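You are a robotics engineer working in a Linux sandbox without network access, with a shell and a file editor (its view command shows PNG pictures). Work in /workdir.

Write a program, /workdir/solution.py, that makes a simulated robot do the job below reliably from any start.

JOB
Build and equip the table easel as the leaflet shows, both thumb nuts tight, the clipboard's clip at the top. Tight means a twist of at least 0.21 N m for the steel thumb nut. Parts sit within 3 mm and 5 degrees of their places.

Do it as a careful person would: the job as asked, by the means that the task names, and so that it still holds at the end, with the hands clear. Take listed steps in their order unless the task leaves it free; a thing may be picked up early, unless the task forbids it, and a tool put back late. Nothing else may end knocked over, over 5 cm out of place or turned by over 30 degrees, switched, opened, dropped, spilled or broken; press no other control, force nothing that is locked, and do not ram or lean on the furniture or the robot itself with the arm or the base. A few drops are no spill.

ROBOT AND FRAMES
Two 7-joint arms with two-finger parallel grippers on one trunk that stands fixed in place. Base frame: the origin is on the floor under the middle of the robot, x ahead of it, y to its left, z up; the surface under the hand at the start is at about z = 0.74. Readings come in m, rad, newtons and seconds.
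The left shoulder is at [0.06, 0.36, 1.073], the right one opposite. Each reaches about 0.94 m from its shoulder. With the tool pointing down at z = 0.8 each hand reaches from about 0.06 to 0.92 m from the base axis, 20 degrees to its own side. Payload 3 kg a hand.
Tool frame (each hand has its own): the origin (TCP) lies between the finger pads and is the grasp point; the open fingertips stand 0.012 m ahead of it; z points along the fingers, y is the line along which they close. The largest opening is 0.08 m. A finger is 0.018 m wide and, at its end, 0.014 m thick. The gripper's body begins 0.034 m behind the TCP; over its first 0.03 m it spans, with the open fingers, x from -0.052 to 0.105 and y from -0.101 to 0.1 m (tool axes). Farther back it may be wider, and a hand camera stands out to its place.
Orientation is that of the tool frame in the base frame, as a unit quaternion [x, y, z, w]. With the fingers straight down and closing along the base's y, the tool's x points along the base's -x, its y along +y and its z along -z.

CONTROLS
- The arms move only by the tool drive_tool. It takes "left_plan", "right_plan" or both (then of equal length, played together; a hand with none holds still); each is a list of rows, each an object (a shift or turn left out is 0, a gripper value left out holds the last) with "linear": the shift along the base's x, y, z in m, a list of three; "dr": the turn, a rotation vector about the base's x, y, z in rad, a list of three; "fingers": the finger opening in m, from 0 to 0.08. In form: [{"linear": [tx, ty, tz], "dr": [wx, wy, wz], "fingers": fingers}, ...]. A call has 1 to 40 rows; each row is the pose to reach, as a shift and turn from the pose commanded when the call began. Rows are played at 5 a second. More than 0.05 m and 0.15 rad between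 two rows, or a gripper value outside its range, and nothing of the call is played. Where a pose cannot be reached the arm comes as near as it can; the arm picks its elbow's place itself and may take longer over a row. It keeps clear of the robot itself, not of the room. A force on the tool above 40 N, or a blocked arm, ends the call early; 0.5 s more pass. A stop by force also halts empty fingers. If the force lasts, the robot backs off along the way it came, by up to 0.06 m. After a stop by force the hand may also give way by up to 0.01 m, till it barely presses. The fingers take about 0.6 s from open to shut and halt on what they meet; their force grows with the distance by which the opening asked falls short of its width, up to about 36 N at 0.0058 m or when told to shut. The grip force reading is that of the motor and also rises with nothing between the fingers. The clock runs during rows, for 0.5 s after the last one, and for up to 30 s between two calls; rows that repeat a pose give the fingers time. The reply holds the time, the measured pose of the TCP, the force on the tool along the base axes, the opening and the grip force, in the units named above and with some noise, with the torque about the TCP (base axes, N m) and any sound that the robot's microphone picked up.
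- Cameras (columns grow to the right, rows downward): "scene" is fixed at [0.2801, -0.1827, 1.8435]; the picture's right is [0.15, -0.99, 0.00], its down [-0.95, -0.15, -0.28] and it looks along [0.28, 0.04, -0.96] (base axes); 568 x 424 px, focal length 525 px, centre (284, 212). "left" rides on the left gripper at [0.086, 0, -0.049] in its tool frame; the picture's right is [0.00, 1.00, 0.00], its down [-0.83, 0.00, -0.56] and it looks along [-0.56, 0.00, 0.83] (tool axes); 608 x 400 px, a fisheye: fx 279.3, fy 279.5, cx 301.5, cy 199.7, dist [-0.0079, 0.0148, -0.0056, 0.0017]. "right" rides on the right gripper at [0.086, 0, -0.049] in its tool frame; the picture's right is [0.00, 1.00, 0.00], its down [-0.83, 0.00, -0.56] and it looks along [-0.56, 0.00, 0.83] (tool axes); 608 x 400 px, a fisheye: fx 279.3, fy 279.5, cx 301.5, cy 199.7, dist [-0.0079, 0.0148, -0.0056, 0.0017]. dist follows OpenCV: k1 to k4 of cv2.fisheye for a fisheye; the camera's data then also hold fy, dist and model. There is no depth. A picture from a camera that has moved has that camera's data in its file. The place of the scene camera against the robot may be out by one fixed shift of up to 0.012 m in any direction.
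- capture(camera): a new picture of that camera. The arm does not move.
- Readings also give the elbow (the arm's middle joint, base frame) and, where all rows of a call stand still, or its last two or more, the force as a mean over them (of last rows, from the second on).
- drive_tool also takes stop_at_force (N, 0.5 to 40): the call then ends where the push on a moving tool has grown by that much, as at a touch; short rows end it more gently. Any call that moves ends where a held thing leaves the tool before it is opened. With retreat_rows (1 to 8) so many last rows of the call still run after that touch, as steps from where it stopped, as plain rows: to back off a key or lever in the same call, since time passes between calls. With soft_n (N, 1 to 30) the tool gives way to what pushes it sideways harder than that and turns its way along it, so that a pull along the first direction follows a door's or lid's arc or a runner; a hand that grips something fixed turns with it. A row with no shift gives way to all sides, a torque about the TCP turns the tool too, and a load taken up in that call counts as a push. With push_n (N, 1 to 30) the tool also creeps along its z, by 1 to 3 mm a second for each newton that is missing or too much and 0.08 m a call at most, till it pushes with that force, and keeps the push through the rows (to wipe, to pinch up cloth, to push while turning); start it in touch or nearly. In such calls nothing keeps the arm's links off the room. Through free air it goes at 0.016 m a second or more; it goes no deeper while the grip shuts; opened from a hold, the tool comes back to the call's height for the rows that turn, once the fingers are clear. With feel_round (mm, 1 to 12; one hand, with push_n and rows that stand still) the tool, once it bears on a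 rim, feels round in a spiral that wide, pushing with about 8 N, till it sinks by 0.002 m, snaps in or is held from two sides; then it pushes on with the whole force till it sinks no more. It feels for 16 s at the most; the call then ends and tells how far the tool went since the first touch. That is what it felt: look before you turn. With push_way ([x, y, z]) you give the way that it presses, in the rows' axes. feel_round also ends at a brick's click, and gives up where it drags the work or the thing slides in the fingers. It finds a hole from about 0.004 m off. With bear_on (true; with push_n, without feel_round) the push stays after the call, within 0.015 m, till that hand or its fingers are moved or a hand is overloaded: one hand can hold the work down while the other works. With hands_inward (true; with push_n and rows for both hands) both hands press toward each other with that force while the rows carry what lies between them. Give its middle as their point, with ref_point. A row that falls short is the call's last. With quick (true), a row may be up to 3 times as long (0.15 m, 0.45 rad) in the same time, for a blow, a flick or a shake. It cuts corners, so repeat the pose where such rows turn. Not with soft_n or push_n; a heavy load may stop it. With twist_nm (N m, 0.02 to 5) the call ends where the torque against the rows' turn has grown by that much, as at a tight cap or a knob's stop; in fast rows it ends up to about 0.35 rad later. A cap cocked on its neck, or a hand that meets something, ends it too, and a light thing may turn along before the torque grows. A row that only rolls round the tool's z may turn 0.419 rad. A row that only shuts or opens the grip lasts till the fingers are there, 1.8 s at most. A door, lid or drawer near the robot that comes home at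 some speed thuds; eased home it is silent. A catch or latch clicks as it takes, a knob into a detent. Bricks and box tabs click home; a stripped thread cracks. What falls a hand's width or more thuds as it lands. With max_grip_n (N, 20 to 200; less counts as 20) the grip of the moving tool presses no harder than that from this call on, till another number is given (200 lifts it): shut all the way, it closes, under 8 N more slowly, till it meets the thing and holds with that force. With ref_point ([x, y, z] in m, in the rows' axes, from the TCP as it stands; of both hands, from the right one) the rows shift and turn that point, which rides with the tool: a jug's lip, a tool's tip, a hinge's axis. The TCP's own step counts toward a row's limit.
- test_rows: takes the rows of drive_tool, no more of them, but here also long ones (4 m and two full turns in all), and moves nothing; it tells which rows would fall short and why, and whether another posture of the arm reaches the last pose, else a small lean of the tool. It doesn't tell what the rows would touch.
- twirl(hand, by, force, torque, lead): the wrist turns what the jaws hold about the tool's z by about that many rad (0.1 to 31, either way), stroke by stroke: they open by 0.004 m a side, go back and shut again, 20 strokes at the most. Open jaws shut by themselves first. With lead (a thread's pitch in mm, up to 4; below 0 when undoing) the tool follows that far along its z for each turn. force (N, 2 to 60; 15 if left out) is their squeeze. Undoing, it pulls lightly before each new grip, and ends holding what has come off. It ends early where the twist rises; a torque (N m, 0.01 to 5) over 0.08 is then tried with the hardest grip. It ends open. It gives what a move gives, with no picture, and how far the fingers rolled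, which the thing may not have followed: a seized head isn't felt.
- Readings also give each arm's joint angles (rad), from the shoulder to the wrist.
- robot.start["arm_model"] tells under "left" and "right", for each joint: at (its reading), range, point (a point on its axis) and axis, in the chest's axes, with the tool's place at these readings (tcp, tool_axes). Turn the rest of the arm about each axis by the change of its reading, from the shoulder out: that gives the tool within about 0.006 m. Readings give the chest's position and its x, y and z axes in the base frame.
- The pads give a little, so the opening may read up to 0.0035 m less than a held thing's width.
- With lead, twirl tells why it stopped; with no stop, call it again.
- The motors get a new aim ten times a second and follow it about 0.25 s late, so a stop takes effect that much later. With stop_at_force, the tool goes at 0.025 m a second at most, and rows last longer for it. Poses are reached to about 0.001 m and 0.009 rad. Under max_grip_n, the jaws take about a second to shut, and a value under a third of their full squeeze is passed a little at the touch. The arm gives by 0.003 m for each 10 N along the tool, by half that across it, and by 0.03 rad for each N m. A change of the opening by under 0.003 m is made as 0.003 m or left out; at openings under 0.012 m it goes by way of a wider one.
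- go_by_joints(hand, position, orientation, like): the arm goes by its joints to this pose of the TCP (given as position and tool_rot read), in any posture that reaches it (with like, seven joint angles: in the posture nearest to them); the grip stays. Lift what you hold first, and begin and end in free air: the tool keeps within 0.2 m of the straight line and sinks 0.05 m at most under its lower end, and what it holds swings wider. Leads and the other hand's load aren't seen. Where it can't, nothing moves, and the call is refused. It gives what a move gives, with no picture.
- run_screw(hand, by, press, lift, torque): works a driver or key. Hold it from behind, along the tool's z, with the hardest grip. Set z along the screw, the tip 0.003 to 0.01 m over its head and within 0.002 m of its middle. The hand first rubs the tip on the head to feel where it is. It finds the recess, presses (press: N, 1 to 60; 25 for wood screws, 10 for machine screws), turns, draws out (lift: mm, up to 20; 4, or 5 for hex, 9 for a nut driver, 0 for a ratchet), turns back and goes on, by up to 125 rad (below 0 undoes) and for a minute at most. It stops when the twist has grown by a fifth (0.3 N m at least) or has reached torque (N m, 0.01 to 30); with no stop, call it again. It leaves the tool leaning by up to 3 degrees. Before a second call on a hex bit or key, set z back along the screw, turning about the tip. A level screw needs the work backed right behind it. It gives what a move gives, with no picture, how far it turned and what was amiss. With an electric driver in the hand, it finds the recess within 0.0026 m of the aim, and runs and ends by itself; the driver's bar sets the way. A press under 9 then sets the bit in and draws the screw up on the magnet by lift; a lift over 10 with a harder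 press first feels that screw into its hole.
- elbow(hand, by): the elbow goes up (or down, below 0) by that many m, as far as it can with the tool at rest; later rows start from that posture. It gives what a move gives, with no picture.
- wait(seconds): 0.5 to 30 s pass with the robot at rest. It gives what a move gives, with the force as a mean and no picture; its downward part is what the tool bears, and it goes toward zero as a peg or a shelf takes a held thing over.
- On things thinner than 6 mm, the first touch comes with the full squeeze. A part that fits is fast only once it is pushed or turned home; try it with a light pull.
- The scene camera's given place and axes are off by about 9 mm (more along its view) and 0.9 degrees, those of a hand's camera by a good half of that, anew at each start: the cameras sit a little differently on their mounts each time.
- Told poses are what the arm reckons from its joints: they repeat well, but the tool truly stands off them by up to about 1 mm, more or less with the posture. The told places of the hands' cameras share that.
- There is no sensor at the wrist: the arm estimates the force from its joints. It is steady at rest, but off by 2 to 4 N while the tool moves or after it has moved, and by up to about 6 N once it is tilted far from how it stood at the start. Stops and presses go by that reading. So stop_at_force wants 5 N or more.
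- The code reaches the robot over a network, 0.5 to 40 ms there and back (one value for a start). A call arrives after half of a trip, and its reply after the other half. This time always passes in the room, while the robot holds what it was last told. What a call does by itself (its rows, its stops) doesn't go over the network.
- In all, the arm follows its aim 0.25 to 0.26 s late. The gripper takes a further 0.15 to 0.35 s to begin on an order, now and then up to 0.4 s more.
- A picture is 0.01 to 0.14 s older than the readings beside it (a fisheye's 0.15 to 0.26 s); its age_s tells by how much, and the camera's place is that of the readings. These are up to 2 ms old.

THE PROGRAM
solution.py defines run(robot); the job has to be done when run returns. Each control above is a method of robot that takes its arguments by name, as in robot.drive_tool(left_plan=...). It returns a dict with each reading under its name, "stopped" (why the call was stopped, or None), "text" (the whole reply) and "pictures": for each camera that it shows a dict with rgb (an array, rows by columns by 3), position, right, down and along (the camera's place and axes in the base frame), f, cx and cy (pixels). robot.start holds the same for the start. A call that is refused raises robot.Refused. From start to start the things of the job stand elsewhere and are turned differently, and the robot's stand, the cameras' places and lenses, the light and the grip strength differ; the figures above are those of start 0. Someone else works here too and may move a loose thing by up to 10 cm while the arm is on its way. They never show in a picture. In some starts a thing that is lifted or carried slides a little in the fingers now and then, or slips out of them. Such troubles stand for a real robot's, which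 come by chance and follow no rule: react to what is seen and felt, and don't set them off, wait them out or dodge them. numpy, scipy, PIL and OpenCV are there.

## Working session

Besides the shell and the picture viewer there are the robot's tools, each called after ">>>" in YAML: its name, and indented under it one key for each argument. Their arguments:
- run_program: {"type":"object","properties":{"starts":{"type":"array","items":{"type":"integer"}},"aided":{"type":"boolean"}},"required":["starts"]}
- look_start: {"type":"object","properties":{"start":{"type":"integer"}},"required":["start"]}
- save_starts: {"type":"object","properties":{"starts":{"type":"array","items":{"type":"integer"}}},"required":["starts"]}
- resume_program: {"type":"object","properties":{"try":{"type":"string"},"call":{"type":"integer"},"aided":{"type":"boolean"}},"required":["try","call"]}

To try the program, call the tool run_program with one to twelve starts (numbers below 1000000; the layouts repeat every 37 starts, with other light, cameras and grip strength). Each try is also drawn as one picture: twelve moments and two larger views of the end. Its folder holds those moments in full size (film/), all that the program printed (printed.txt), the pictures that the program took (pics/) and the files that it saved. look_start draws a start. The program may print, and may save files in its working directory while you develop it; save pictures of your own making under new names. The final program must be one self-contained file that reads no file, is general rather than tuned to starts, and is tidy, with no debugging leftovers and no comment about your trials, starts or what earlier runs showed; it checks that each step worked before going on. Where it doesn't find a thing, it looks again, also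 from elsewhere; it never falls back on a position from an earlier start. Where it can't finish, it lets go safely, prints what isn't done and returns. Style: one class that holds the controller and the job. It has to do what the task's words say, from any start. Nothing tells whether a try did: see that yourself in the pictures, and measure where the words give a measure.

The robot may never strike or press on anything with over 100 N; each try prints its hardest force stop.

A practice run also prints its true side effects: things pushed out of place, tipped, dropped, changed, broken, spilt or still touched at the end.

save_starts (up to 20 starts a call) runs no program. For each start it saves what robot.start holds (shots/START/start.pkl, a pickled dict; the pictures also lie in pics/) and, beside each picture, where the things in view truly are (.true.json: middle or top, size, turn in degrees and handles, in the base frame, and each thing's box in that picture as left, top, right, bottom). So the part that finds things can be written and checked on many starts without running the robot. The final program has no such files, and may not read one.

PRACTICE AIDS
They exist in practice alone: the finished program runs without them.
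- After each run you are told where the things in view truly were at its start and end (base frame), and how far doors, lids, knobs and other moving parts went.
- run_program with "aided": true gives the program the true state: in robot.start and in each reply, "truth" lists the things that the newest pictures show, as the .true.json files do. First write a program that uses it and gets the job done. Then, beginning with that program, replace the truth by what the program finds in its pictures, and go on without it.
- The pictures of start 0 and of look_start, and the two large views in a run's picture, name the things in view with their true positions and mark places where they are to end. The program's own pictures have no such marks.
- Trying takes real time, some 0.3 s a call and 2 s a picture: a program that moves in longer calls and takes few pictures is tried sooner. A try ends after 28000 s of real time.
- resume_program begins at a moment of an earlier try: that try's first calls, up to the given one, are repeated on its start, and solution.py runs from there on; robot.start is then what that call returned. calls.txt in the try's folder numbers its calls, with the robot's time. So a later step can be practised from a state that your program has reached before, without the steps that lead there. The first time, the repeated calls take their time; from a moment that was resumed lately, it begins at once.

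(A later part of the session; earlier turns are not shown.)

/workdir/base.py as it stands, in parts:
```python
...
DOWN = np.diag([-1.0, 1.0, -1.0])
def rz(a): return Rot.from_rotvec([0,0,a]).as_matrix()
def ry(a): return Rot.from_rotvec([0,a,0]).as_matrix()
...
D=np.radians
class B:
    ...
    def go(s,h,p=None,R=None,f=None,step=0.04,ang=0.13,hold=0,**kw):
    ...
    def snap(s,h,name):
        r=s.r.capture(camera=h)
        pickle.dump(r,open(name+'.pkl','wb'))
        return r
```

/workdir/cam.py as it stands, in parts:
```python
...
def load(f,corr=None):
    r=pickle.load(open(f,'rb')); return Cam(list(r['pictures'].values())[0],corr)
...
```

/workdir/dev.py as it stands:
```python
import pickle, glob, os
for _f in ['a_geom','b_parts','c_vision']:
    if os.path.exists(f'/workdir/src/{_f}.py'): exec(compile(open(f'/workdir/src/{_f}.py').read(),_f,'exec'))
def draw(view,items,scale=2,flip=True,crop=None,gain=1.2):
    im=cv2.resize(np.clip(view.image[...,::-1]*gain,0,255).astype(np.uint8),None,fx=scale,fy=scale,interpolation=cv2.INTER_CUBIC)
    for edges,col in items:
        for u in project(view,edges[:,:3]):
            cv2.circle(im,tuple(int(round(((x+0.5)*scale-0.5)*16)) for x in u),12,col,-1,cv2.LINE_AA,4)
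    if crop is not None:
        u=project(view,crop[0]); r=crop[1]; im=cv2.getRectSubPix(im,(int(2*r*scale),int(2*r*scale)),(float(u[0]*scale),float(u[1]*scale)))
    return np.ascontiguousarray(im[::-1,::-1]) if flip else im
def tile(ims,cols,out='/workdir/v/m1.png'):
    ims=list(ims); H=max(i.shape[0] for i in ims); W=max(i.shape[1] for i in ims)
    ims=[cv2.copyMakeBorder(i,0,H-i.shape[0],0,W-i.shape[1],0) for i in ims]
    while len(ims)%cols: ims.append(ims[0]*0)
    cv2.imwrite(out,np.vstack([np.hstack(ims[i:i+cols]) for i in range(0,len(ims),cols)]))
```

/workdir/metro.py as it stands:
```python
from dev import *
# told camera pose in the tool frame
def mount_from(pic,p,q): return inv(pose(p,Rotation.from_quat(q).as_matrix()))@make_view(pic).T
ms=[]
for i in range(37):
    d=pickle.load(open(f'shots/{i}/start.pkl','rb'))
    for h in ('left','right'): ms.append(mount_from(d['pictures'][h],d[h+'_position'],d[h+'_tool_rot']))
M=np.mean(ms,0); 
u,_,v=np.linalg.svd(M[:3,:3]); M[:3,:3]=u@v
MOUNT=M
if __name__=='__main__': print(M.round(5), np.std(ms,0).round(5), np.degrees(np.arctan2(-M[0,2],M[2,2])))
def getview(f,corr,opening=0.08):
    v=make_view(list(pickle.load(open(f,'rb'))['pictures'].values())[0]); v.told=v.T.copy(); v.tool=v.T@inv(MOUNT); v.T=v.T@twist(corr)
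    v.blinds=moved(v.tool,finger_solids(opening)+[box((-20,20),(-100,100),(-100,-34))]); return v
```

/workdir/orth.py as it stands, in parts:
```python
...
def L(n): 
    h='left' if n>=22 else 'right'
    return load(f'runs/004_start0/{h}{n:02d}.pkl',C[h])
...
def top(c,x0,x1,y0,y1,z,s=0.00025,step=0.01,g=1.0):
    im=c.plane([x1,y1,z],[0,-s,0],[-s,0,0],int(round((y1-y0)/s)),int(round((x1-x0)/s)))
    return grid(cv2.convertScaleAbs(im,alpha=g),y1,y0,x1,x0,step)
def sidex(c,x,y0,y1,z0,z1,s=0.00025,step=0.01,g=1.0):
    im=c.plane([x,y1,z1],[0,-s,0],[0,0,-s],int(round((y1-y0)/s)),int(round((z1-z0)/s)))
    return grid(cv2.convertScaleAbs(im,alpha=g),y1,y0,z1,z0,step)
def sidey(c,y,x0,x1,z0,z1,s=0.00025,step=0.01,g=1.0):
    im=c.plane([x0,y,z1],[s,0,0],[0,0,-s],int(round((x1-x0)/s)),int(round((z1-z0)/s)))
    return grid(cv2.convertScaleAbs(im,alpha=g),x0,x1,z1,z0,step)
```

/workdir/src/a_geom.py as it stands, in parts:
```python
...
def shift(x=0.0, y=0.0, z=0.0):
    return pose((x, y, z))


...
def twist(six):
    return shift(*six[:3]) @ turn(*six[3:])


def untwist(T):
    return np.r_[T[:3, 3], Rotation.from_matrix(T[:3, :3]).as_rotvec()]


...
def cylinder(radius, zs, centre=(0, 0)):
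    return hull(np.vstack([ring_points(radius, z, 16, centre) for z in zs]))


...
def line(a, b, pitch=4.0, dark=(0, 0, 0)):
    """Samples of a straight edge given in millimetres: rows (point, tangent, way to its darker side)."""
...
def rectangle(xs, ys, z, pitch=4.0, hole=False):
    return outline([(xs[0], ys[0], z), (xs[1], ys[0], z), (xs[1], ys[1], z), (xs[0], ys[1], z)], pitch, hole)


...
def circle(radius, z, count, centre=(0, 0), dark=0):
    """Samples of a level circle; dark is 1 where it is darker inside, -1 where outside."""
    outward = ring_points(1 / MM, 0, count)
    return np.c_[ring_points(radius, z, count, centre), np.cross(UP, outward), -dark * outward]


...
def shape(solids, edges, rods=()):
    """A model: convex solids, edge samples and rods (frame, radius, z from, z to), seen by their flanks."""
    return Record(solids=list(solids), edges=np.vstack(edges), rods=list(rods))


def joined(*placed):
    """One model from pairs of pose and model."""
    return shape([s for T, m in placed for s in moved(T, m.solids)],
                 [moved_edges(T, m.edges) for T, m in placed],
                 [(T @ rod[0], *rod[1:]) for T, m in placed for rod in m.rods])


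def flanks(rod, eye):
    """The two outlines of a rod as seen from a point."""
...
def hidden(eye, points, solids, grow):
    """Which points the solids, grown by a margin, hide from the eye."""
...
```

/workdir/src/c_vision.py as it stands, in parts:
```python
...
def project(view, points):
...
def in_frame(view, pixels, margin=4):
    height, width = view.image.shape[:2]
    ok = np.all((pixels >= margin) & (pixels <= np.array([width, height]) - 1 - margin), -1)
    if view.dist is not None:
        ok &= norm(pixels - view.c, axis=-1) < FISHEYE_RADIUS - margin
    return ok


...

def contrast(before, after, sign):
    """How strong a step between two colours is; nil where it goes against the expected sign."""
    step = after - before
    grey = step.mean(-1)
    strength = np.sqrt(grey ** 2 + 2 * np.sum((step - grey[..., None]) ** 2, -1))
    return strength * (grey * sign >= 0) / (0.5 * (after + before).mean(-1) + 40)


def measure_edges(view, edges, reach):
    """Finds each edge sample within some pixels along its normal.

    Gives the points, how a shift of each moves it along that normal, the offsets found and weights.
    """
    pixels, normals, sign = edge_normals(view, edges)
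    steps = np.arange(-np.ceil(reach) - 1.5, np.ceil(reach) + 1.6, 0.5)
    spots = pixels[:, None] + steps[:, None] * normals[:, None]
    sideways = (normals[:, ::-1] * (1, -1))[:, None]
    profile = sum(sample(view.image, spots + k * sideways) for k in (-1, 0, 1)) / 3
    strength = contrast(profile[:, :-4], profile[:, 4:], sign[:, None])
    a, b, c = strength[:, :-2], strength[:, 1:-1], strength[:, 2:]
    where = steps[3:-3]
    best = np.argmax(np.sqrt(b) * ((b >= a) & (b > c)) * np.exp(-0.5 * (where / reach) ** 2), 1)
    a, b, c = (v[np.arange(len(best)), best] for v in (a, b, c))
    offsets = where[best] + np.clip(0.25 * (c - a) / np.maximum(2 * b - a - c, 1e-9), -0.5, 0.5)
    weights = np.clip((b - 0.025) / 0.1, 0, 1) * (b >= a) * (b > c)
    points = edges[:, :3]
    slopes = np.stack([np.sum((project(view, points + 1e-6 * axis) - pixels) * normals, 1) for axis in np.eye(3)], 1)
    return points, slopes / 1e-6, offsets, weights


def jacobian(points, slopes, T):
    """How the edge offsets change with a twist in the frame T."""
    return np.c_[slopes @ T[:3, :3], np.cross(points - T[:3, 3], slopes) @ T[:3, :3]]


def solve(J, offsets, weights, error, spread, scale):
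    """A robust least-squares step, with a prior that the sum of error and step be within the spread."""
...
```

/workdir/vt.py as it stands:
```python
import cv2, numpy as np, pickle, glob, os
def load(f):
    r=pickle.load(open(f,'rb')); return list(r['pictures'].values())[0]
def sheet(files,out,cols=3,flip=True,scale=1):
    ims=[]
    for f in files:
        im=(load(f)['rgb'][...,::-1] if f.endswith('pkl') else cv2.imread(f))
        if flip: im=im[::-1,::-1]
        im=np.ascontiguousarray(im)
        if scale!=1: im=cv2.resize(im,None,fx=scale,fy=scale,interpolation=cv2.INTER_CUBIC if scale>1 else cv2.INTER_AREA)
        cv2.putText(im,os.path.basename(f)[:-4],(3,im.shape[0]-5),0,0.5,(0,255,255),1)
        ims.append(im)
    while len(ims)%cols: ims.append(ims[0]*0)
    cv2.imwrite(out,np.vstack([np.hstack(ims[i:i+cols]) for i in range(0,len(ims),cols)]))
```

```bash
cd /workdir; cat > metro2.py <<'E'
from metro import *
np.set_printoptions(suppress=True,precision=2,linewidth=200)
def alledges(m,eye): return np.vstack([m.edges]+[flanks(r,eye) for r in m.rods])
def bundle(views,fn,P,sd,reaches=(6,4,3,2,1.5,1.5),mount_sd=(3,0.5),view_sd=(0.4,0.04),extra=lambda P:[]):
    names=list(P); hands=sorted(set(v.hand for v in views)); n=len(names); N=n+6*len(hands)+6*len(views)
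    x=np.zeros(N); x0=np.array([P[k] for k in names],float)
    spread=np.r_[[sd.get(k,2.0) for k in names],np.tile([mount_sd[0]*MM]*3+[mount_sd[1]*DEG]*3,len(hands)),np.tile([view_sd[0]*MM]*3+[view_sd[1]*DEG]*3,len(views))]
    base=[v.T.copy() for v in views]
    for reach in reaches:
        Pm=lambda d: fn(Record(**dict(zip(names,x0+x[:n]+d))))
        m=Pm(0); ms=[Pm(np.eye(n)[k]*1e-4) for k in range(n)]
        Js=[];O=[];W=[]
        for i,v in enumerate(views):
            a=n+6*hands.index(v.hand); b=n+6*len(hands)+6*i
            v.T=base[i]@twist(x[a:a+6])@twist(x[b:b+6]); eye=v.T[:3,3]
            e=alledges(m,eye); ok=in_frame(v,project(v,e[:,:3]))&~hidden(eye,e[:,:3],m.solids,-0.15*MM)&~hidden(eye,e[:,:3],v.blinds,2*MM)&(norm(e[:,:3]-eye,axis=1)<0.3)
            v.e=e[ok]
            if not ok.any(): continue
            p,s,o,w=measure_edges(v,e[ok],reach); J=np.zeros((len(p),N))
            for k in range(n):
                e2=alledges(ms[k],eye)
                if len(e2)==len(e): J[:,k]=np.sum((e2[ok,:3]-p)*s,1)/1e-4
            J[:,a:a+6]=J[:,b:b+6]=-jacobian(p,s,v.T); Js.append(J);O.append(o);W.append(w); v.o=o; v.w=w
        J=np.vstack(Js);O=np.concatenate(O);W=np.concatenate(W)
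        st,db=solve(J,O,W,x,spread,max(0.4,reach/4)); x+=st
    print('median resid',np.median(abs(O[W>0.5])))
    print(', '.join(f'{k}={x0[i]+x[i]:.2f}({db[i]:.2f})' for i,k in enumerate(names)))
    for j,h in enumerate(hands): print(h,x[n+6*j:n+6*j+3]*1000,x[n+6*j+3:n+6*j+6]/DEG)
    print('view err',np.abs(x[n+6*len(hands):].reshape(-1,6)).mean(0)*[1000,1000,1000,57,57,57])
    return x[n:n+6*len(hands)].reshape(-1,6),dict(zip(names,x0+x[:n]))
E
cat > t.py <<'E'
from metro2 import *
C=pickle.load(open('corr0.pkl','rb'))
def V(n):
    h='left' if n>=22 else 'right'; v=getview(f'runs/004_start0/{h}{n:02d}.pkl',C[h]); v.hand=h; return v
def plate(p):
    E=[rectangle((p.x0,p.x1),(p.y0,p.y1),0,6.1)]
    for y in (-p.sy,p.sy): E.append(rectangle((-p.sl/2,p.sl/2),(y-p.sw/2,y+p.sw/2),0,4.1,True))
    E+=[circle(p.rr,0,36,(p.r1x,p.ry),1),circle(p.rr,0,36,(p.r2x,p.ry),1),circle(p.pr,p.ph,24,(p.px,p.py))]
    rods=[(shift(p.stx*MM,s*p.sty*MM),p.str,0.1,41.1) for s in (-1,1)]+[(shift(p.px*MM,p.py*MM),p.pr2,0.1,17)]
    m=shape([box((p.x0,p.x1),(p.y0,p.y1),(-16,0)),cylinder(p.pr,(0,p.ph),(p.px,p.py))],E,rods)
    pl=(shift(p.X*MM,p.Y*MM,p.Z*MM),m)
    def bar(L,W,H,holes,r): return shape([box((-W/2,W/2),(-L/2,L/2),(-H,0))],[rectangle((-W/2,W/2),(-L/2,L/2),0,6.1)]+[circle(rr,0,12,(0,s*y),1) for y,rr in zip(holes,r) for s in (-1,1)])
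    s=bar(p.SL,p.SW,10,(p.h1,p.h2),(p.hr1,p.hr2)); b=bar(p.BL,p.BW,12,(p.bh,),(p.br,))
    LE=shape([box((-16,16),(-120,120),(-10,0)),box((p.l0,p.l1),(-120,120),(0,p.lh))],[line((16,-120,0),(16,120,0),6.1),rectangle((p.l0,p.l1),(-120,120),p.lh,6.1)]+[circle(p.lr,0,12,(p.lhx,s*70),1) for s in (-1,1)])
    return joined(pl,(shift(p.s1*MM,.15,.769),s),(shift(p.s2*MM,.15,.769),s),(shift(.545,.15,.771),b),(shift(.73,.15,.769),LE))
P=dict(X=625.5,Y=-125,Z=765,x0=-111.5,x1=124.5,y0=-198,y1=122,sy=70,sl=141,sw=13,rr=26,r1x=-77.5,r2x=-2.5,ry=-164,pr=15.5,pr2=16,ph=20,px=80.5,py=-164,stx=104,sty=35,str=3,SL=240.3,SW=28,h1=70,h2=107.5,hr1=3.6,hr2=3.5,BL=170,BW=24,bh=35,br=4,s1=605,s2=666,l0=-16,l1=-8,lh=18,lr=3.6,lhx=0)
vs=[V(n) for n in [0,1,2,3,4,5,6,7,8,9,12,22,23,24,25,26,27,28,29,30,31,32]]
dm,P=bundle(vs,plate,P,{},reaches=(10,8,6,4,3,2,1.5,1.5))
C2={h:untwist(twist(C[h])@twist(dm[i])) for i,h in enumerate(['left','right'])}; pickle.dump(C2,open('corr1.pkl','wb'))
tile([draw(vs[i],[(vs[i].e,(0,255,0))],1.4) for i in (1,6,14,18)],2)
E
time python3 t.py
```

```text
median resid 0.1315467208623886
X=625.08(0.05), Y=-126.62(0.07), Z=764.97(0.05), x0=-111.63(0.06), x1=124.52(0.07), y0=-197.38(0.09), y1=121.65(0.05), sy=69.84(0.03), sl=140.59(0.10), sw=12.82(0.03), rr=25.76(0.02), r1x=-77.74(0.07), r2x=-1.95(0.06), ry=-163.62(0.07), pr=15.05(0.04), pr2=14.79(0.04), ph=20.25(0.09), px=79.79(0.08), py=-163.63(0.08), stx=102.78(0.06), sty=34.93(0.03), str=2.64(0.01), SL=239.57(0.09), SW=27.70(0.02), h1=69.96(0.04), h2=106.96(0.04), hr1=3.18(0.02), hr2=3.03(0.02), BL=169.75(0.14), BW=23.87(0.04), bh=34.98(0.06), br=3.48(0.04), s1=604.98(0.02), s2=665.93(0.03), l0=-15.79(0.05), l1=-7.31(0.06), lh=17.51(0.07), lr=3.38(0.08), lhx=0.03(0.10)
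left [-0.78  0.11 -0.66] [ 0.02 -0.03  0.04]
right [-0.51 -0.23 -0.03] [ 0.02 -0.15  0.04]
view err [0.33 0.51 0.25 0.03 0.03 0.02]
real	0m6.096s
user	0m7.253s
sys	0m0.504s
```

View /workdir/v/m1.png

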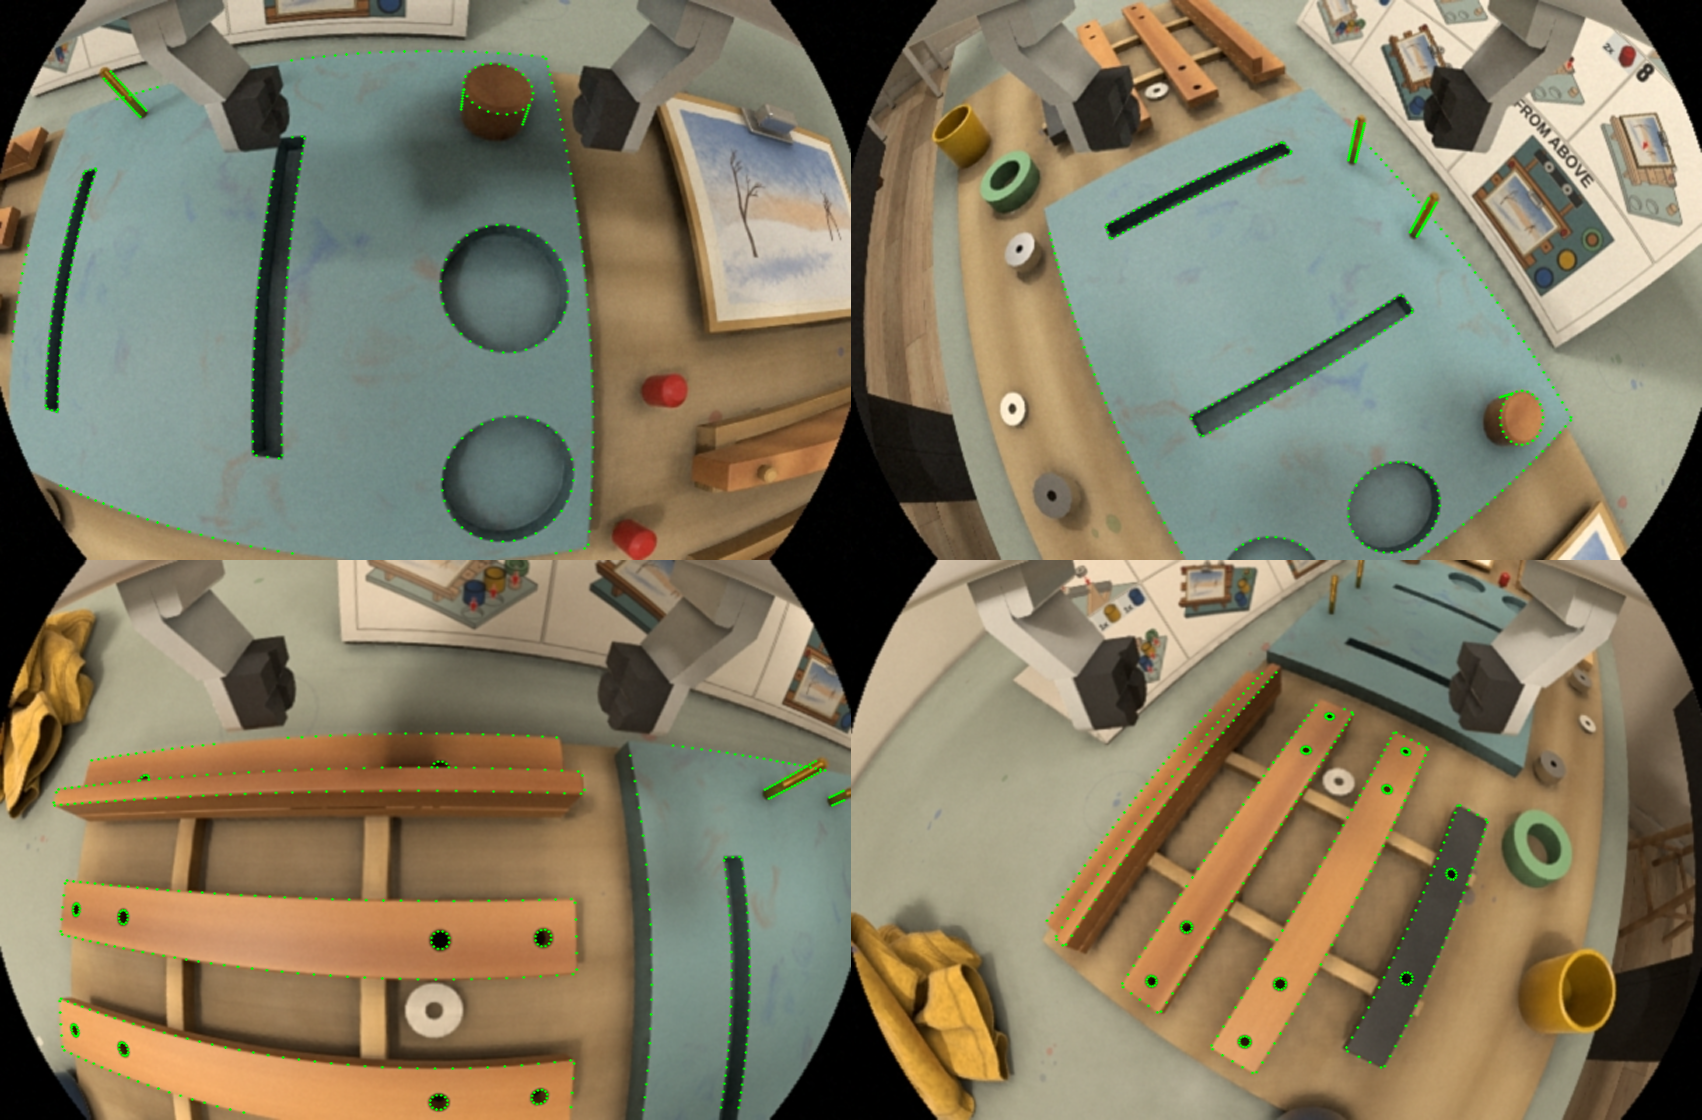

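```bash
cd /workdir; python3 - <<'E'
s=open('src/c_vision.py').read()
old=s[s.index('def contrast('):s.index('def measure_edges(')]
new='''def contrast(before, after, sign):
    """The size of a step between two colours (nil against the expected sign), and the level to weigh it by."""
    step = after - before
    grey = step.mean(-1)
    size = np.sqrt(grey ** 2 + 2 * np.sum((step - grey[..., None]) ** 2, -1))
    return size * (grey * sign >= 0), 0.5 * (after + before).mean(-1) + 40


'''
s=s.replace(old,new)
old=s[s.index('    strength = contrast(profile'):s.index('    points = edges[:, :3]\n    slopes')]
new='''    size, level = contrast(profile[:, :-4], profile[:, 4:], sign[:, None])
    a, b, c = size[:, :-2], size[:, 1:-1], size[:, 2:]
    strength = b / level[:, 1:-1] * ((b >= a) & (b > c))
    where = steps[3:-3]
    best = np.argmax(np.sqrt(strength) * np.exp(-0.5 * (where / reach) ** 2), 1)
    a, b, c, strength = (v[np.arange(len(best)), best] for v in (a, b, c, strength))
    offsets = where[best] + np.clip(0.25 * (c - a) / np.maximum(2 * b - a - c, 1e-9), -0.5, 0.5)
    weights = np.clip((strength - 0.025) / 0.1, 0, 1)
'''
s=s.replace(old,new); open('src/c_vision.py','w').write(s)
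E
sed -i 's/C=pickle.load(open(.corr0.pkl.,.rb.))/C=pickle.load(open("corr1.pkl","rb"))/; s/dm,P=bundle(vs,plate,P,{},/dm,P=bundle(vs,plate,P,dict(Z=0.2),/' t.py; python3 t.py; cp t.py m_plate.py
python3 - <<'E'
from orth import *
import orth
orth.C.update(pickle.load(open('corr1.pkl','rb')))
a=top(L(10),0.42,0.49,-0.35,-0.11,0.763,s=0.0003,g=1.3); b=sidex(L(10),0.513,-0.37,-0.32,0.74,0.79,s=0.000125,g=1.5,step=0.005)
c=sidex(L(13),0.455,-0.22,-0.17,0.73,0.78,s=0.000125,g=1.5,step=0.005)
d=top(L(19),0.58,0.76,-0.60,-0.37,0.765,s=0.0003,g=1.1); e=sidey(L(21),-0.58,0.58,0.76,0.73,0.80,s=0.000225,g=1.5)
f=top(L(17),0.44,0.57,-0.60,-0.36,0.765,s=0.0003,g=1.3)
from dev import tile
def pad(i,H,W): return cv2.copyMakeBorder(i,0,H-i.shape[0],0,W-i.shape[1],0)
left=np.vstack([a,np.hstack([b,c]),e]); right=np.vstack([pad(d,600,800),f])
cv2.imwrite('v/m1.png',np.hstack([pad(left,1040,800),pad(right,1040,800)]))
E
```

```text
median resid 0.10738985612988472
X=625.09(0.05), Y=-126.63(0.07), Z=764.99(0.05), x0=-111.56(0.06), x1=124.48(0.07), y0=-197.31(0.09), y1=121.57(0.05), sy=69.84(0.03), sl=140.92(0.09), sw=13.12(0.02), rr=25.85(0.02), r1x=-77.71(0.07), r2x=-1.92(0.06), ry=-163.63(0.07), pr=15.04(0.04), pr2=14.85(0.04), ph=20.26(0.09), px=79.85(0.08), py=-163.64(0.08), stx=102.76(0.06), sty=34.93(0.03), str=2.77(0.01), SL=239.43(0.09), SW=27.51(0.02), h1=69.96(0.03), h2=106.97(0.04), hr1=3.50(0.02), hr2=3.32(0.02), BL=169.79(0.13), BW=23.90(0.04), bh=34.98(0.05), br=3.72(0.03), s1=605.00(0.02), s2=665.95(0.03), l0=-15.71(0.05), l1=-7.37(0.06), lh=17.58(0.07), lr=3.59(0.08), lhx=-0.01(0.10)
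left [ 0.02 -0.    0.04] [ 0.   -0.01 -0.  ]
right [-0.03  0.02  0.02] [ 0.    0.01 -0.01]
view err [0.33 0.5  0.25 0.03 0.02 0.02]
```

View /workdir/v/m1.png

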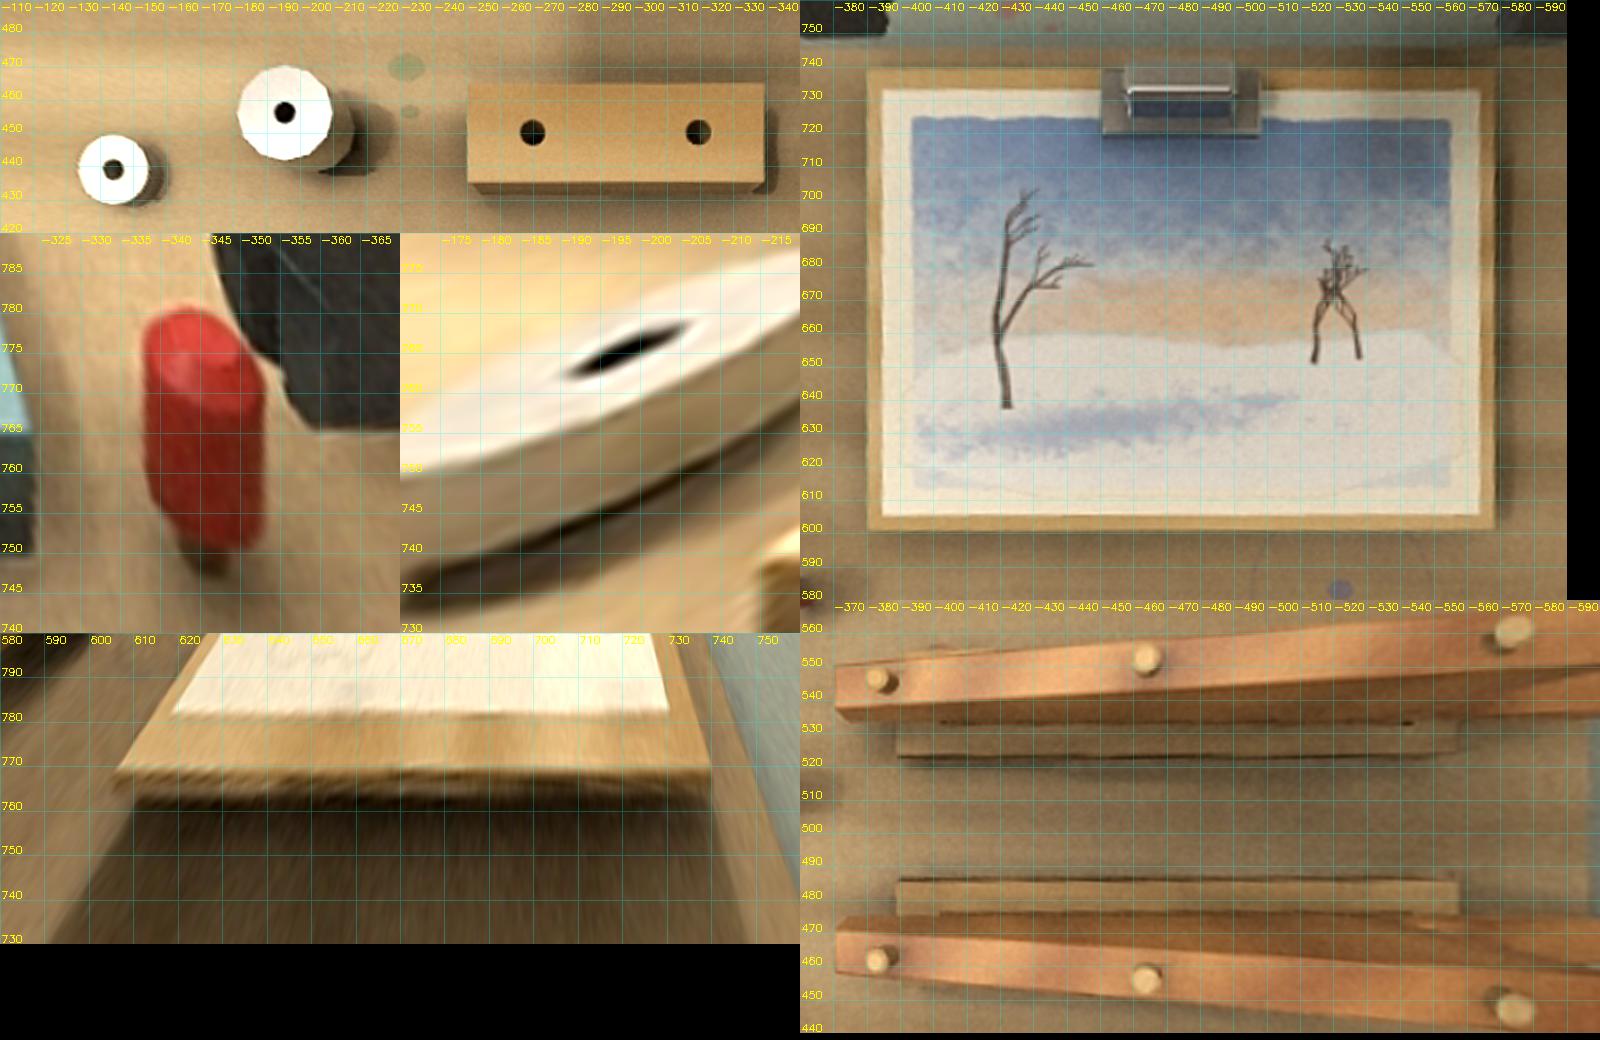

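```bash
cd /workdir; cat base.py > solution.py; cat >> solution.py <<'E'
def run(robot):
    b=B(robot)
    k=[0]
    def view(h,target,dist,yaw,tilt,f=None,up=0.90):
        R=rz(D(yaw))@ry(D(tilt))@DOWN
        along=R@np.array([-0.563,0,0.826])
        cam=np.array(target)-dist*along
        p=cam-R@np.array([0.086,0,-0.049])
        up=max(b.p[h][2],p[2],up)
        if b.p[h][2]<up-0.001: b.go(h,[*b.p[h][:2],up])
        if p[2]<up-0.001: b.go(h,[*p[:2],up],R)
        r=b.go(h,p,R,hold=2,f=f)
        print(k[0],h,np.round(p,3),r[h+'_position'])
        b.snap(h,f'{h}{k[0]:02d}'); k[0]+=1
    b.go('left',[0.45,0.55,1.05])
    view('right',[0.455,-0.197,0.757],0.12,0,-15)
    view('right',[0.455,-0.197,0.757],0.14,0,-35)
    view('right',[0.455,-0.133,0.757],0.13,0,-25)
    view('right',[0.513,-0.346,0.763],0.17,-10,-30)
    view('right',[0.54,-0.35,0.763],0.15,-60,-10)
    view('right',[0.73,-0.485,0.775],0.12,0,0)
    view('right',[0.73,-0.485,0.775],0.13,70,-20)
    view('right',[0.73,-0.485,0.775],0.13,-70,-20)
    view('right',[0.67,-0.56,0.765],0.17,90,-35)
    view('right',[0.728,-0.092,0.80],0.13,0,-25)
    for y,z,x in ((-0.20,0.80,0.80),(-0.06,0.80,0.80),(-0.05,0.89,0.855),(-0.17,0.89,0.855),(0.05,0.82,0.81)):
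        view('right',[x,y,z],0.15,0,-20)
    view('right',[0.82,-0.20,0.85],0.30,60,-10,up=1.0)
    b.go('right',[0.5,-0.5,1.05],DOWN)
    view('left',[0.438,0.15,0.772],0.17,0,-25)
    view('left',[0.438,0.15,0.772],0.17,0,30)
    view('left',[0.484,0.055,0.758],0.15,0,-20)
    view('left',[0.484,0.055,0.758],0.15,0,30)
    view('left',[0.541,0.30,0.769],0.17,0,-25)
    view('left',[0.82,0.10,0.85],0.30,-70,-10,up=1.0)
E
```

```text
(no output)
```

>>> run_program:
  starts: [0]

```text
start 0: the program ran to its end; ended at 85 s after 82 calls; force stops 0; side effects: none; picture: runs/007_start0/film.png
truly, at the start (base frame, m): black clamp bar middle [0.545, 0.15, 0.765], turned -90.0 degrees; lipped easel ledge middle [0.73, 0.15, 0.773], turned -90.0 degrees; easel cheek middle [0.54, -0.485, 0.802], turned -180.0 degrees; easel slat middle [0.605, 0.15, 0.764], turned -90.0 degrees; red stop peg middle [0.577, -0.359, 0.763], turned -8.0 degrees; nylon washer middle [0.638, 0.082, 0.751], turned -162.0 degrees; blue water cup middle [0.541, 0.3, 0.769], turned 157.0 degrees; easel cheek middle [0.47, -0.485, 0.802], turned -180.0 degrees; easel slat middle [0.666, 0.15, 0.764], turned -90.0 degrees; red stop peg middle [0.513, -0.346, 0.763], turned 17.0 degrees; nylon washer middle [0.442, -0.133, 0.751], turned -75.0 degrees; yellow water cup middle [0.438, 0.15, 0.772], turned 104.0 degrees; green low-tack tape middle [0.484, 0.055, 0.758], turned -114.0 degrees; sketch clipboard middle [0.67, -0.485, 0.771], turned -90.0 degrees; steel thumb nut middle [0.486, -0.029, 0.757], turned 179.0 degrees; steel thumb nut middle [0.455, -0.197, 0.757], turned -90.0 degrees
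truly, at the end (base frame, m): black clamp bar middle [0.545, 0.15, 0.765], turned -90.0 degrees; lipped easel ledge middle [0.73, 0.15, 0.773], turned -90.0 degrees; easel cheek middle [0.54, -0.485, 0.802], turned -180.0 degrees; easel slat middle [0.605, 0.15, 0.764], turned -90.0 degrees; red stop peg middle [0.577, -0.359, 0.763], turned -8.0 degrees; nylon washer middle [0.638, 0.082, 0.751], turned -162.0 degrees; blue water cup middle [0.541, 0.3, 0.769], turned 157.0 degrees; easel cheek middle [0.47, -0.485, 0.802], turned -180.0 degrees; easel slat middle [0.666, 0.15, 0.764], turned -90.0 degrees; red stop peg middle [0.513, -0.346, 0.763], turned 17.0 degrees; nylon washer middle [0.442, -0.133, 0.751], turned -75.0 degrees; yellow water cup middle [0.438, 0.15, 0.772], turned 104.0 degrees; green low-tack tape middle [0.484, 0.055, 0.758], turned -114.0 degrees; sketch clipboard middle [0.67, -0.485, 0.771], turned -90.0 degrees; steel thumb nut middle [0.486, -0.029, 0.757], turned 179.0 degrees; steel thumb nut middle [0.455, -0.197, 0.757], turned -90.0 degrees
0 right [ 0.46  -0.197  0.81 ] [0.4599, -0.1971, 0.8107]
1 right [ 0.423 -0.197  0.816] [0.423, -0.1969, 0.8315]
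2 right [ 0.442 -0.133  0.815] [0.4422, -0.1328, 0.831]
3 right [ 0.46  -0.337  0.837] [0.4599, -0.3368, 0.853]
4 right [ 0.534 -0.34   0.837] [0.5096, -0.3385, 0.8529]
5 right [ 0.748 -0.485  0.825] [0.516, -0.3436, 0.8416]
6 right [ 0.727 -0.492  0.834] [0.5109, -0.3439, 0.8507]
7 right [ 0.727 -0.478  0.834] [0.5105, -0.3414, 0.8493]
8 right [ 0.67  -0.62   0.834] [0.4992, -0.3677, 0.8495]
9 right [ 0.715 -0.092  0.858] [0.5087, -0.2457, 0.8719]
10 right [ 0.776 -0.2    0.871] [0.5335, -0.2917, 0.8832]
11 right [ 0.776 -0.06   0.871] [0.5324, -0.2791, 0.8821]
12 right [ 0.831 -0.05   0.961] [0.54, -0.2788, 0.919]
13 right [ 0.831 -0.17   0.961] [0.5397, -0.399, 0.9189]
14 right [0.786 0.05  0.891] [0.5045, -0.2288, 0.8474]
15 right [ 0.762 -0.301  1.031] [0.4925, -0.3766, 0.9225]
16 left [0.391 0.15  0.851] [0.391, 0.1494, 0.8508]
17 left [0.475 0.15  0.856] [0.4757, 0.1495, 0.8557]
18 left [0.46  0.055 0.829] [0.4602, 0.0547, 0.8286]
19 left [0.523 0.055 0.822] [0.5232, 0.0546, 0.8221]
20 left [0.494 0.3   0.848] [0.4941, 0.3001, 0.8479]
21 left [0.78  0.209 1.031] [0.7803, 0.209, 1.031]
```

```bash
cd /workdir; d=$(ls -d runs/*_start0 | tail -1); echo $d; python3 -c "
from vt import *
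fs=sorted(glob.glob('$d/right*.pkl'))+sorted(glob.glob('$d/left*.pkl'))
sheet(fs[:12],'v/m1.png'); sheet(fs[12:],'v/m2.png')
"
```

```text
runs/007_start0
```

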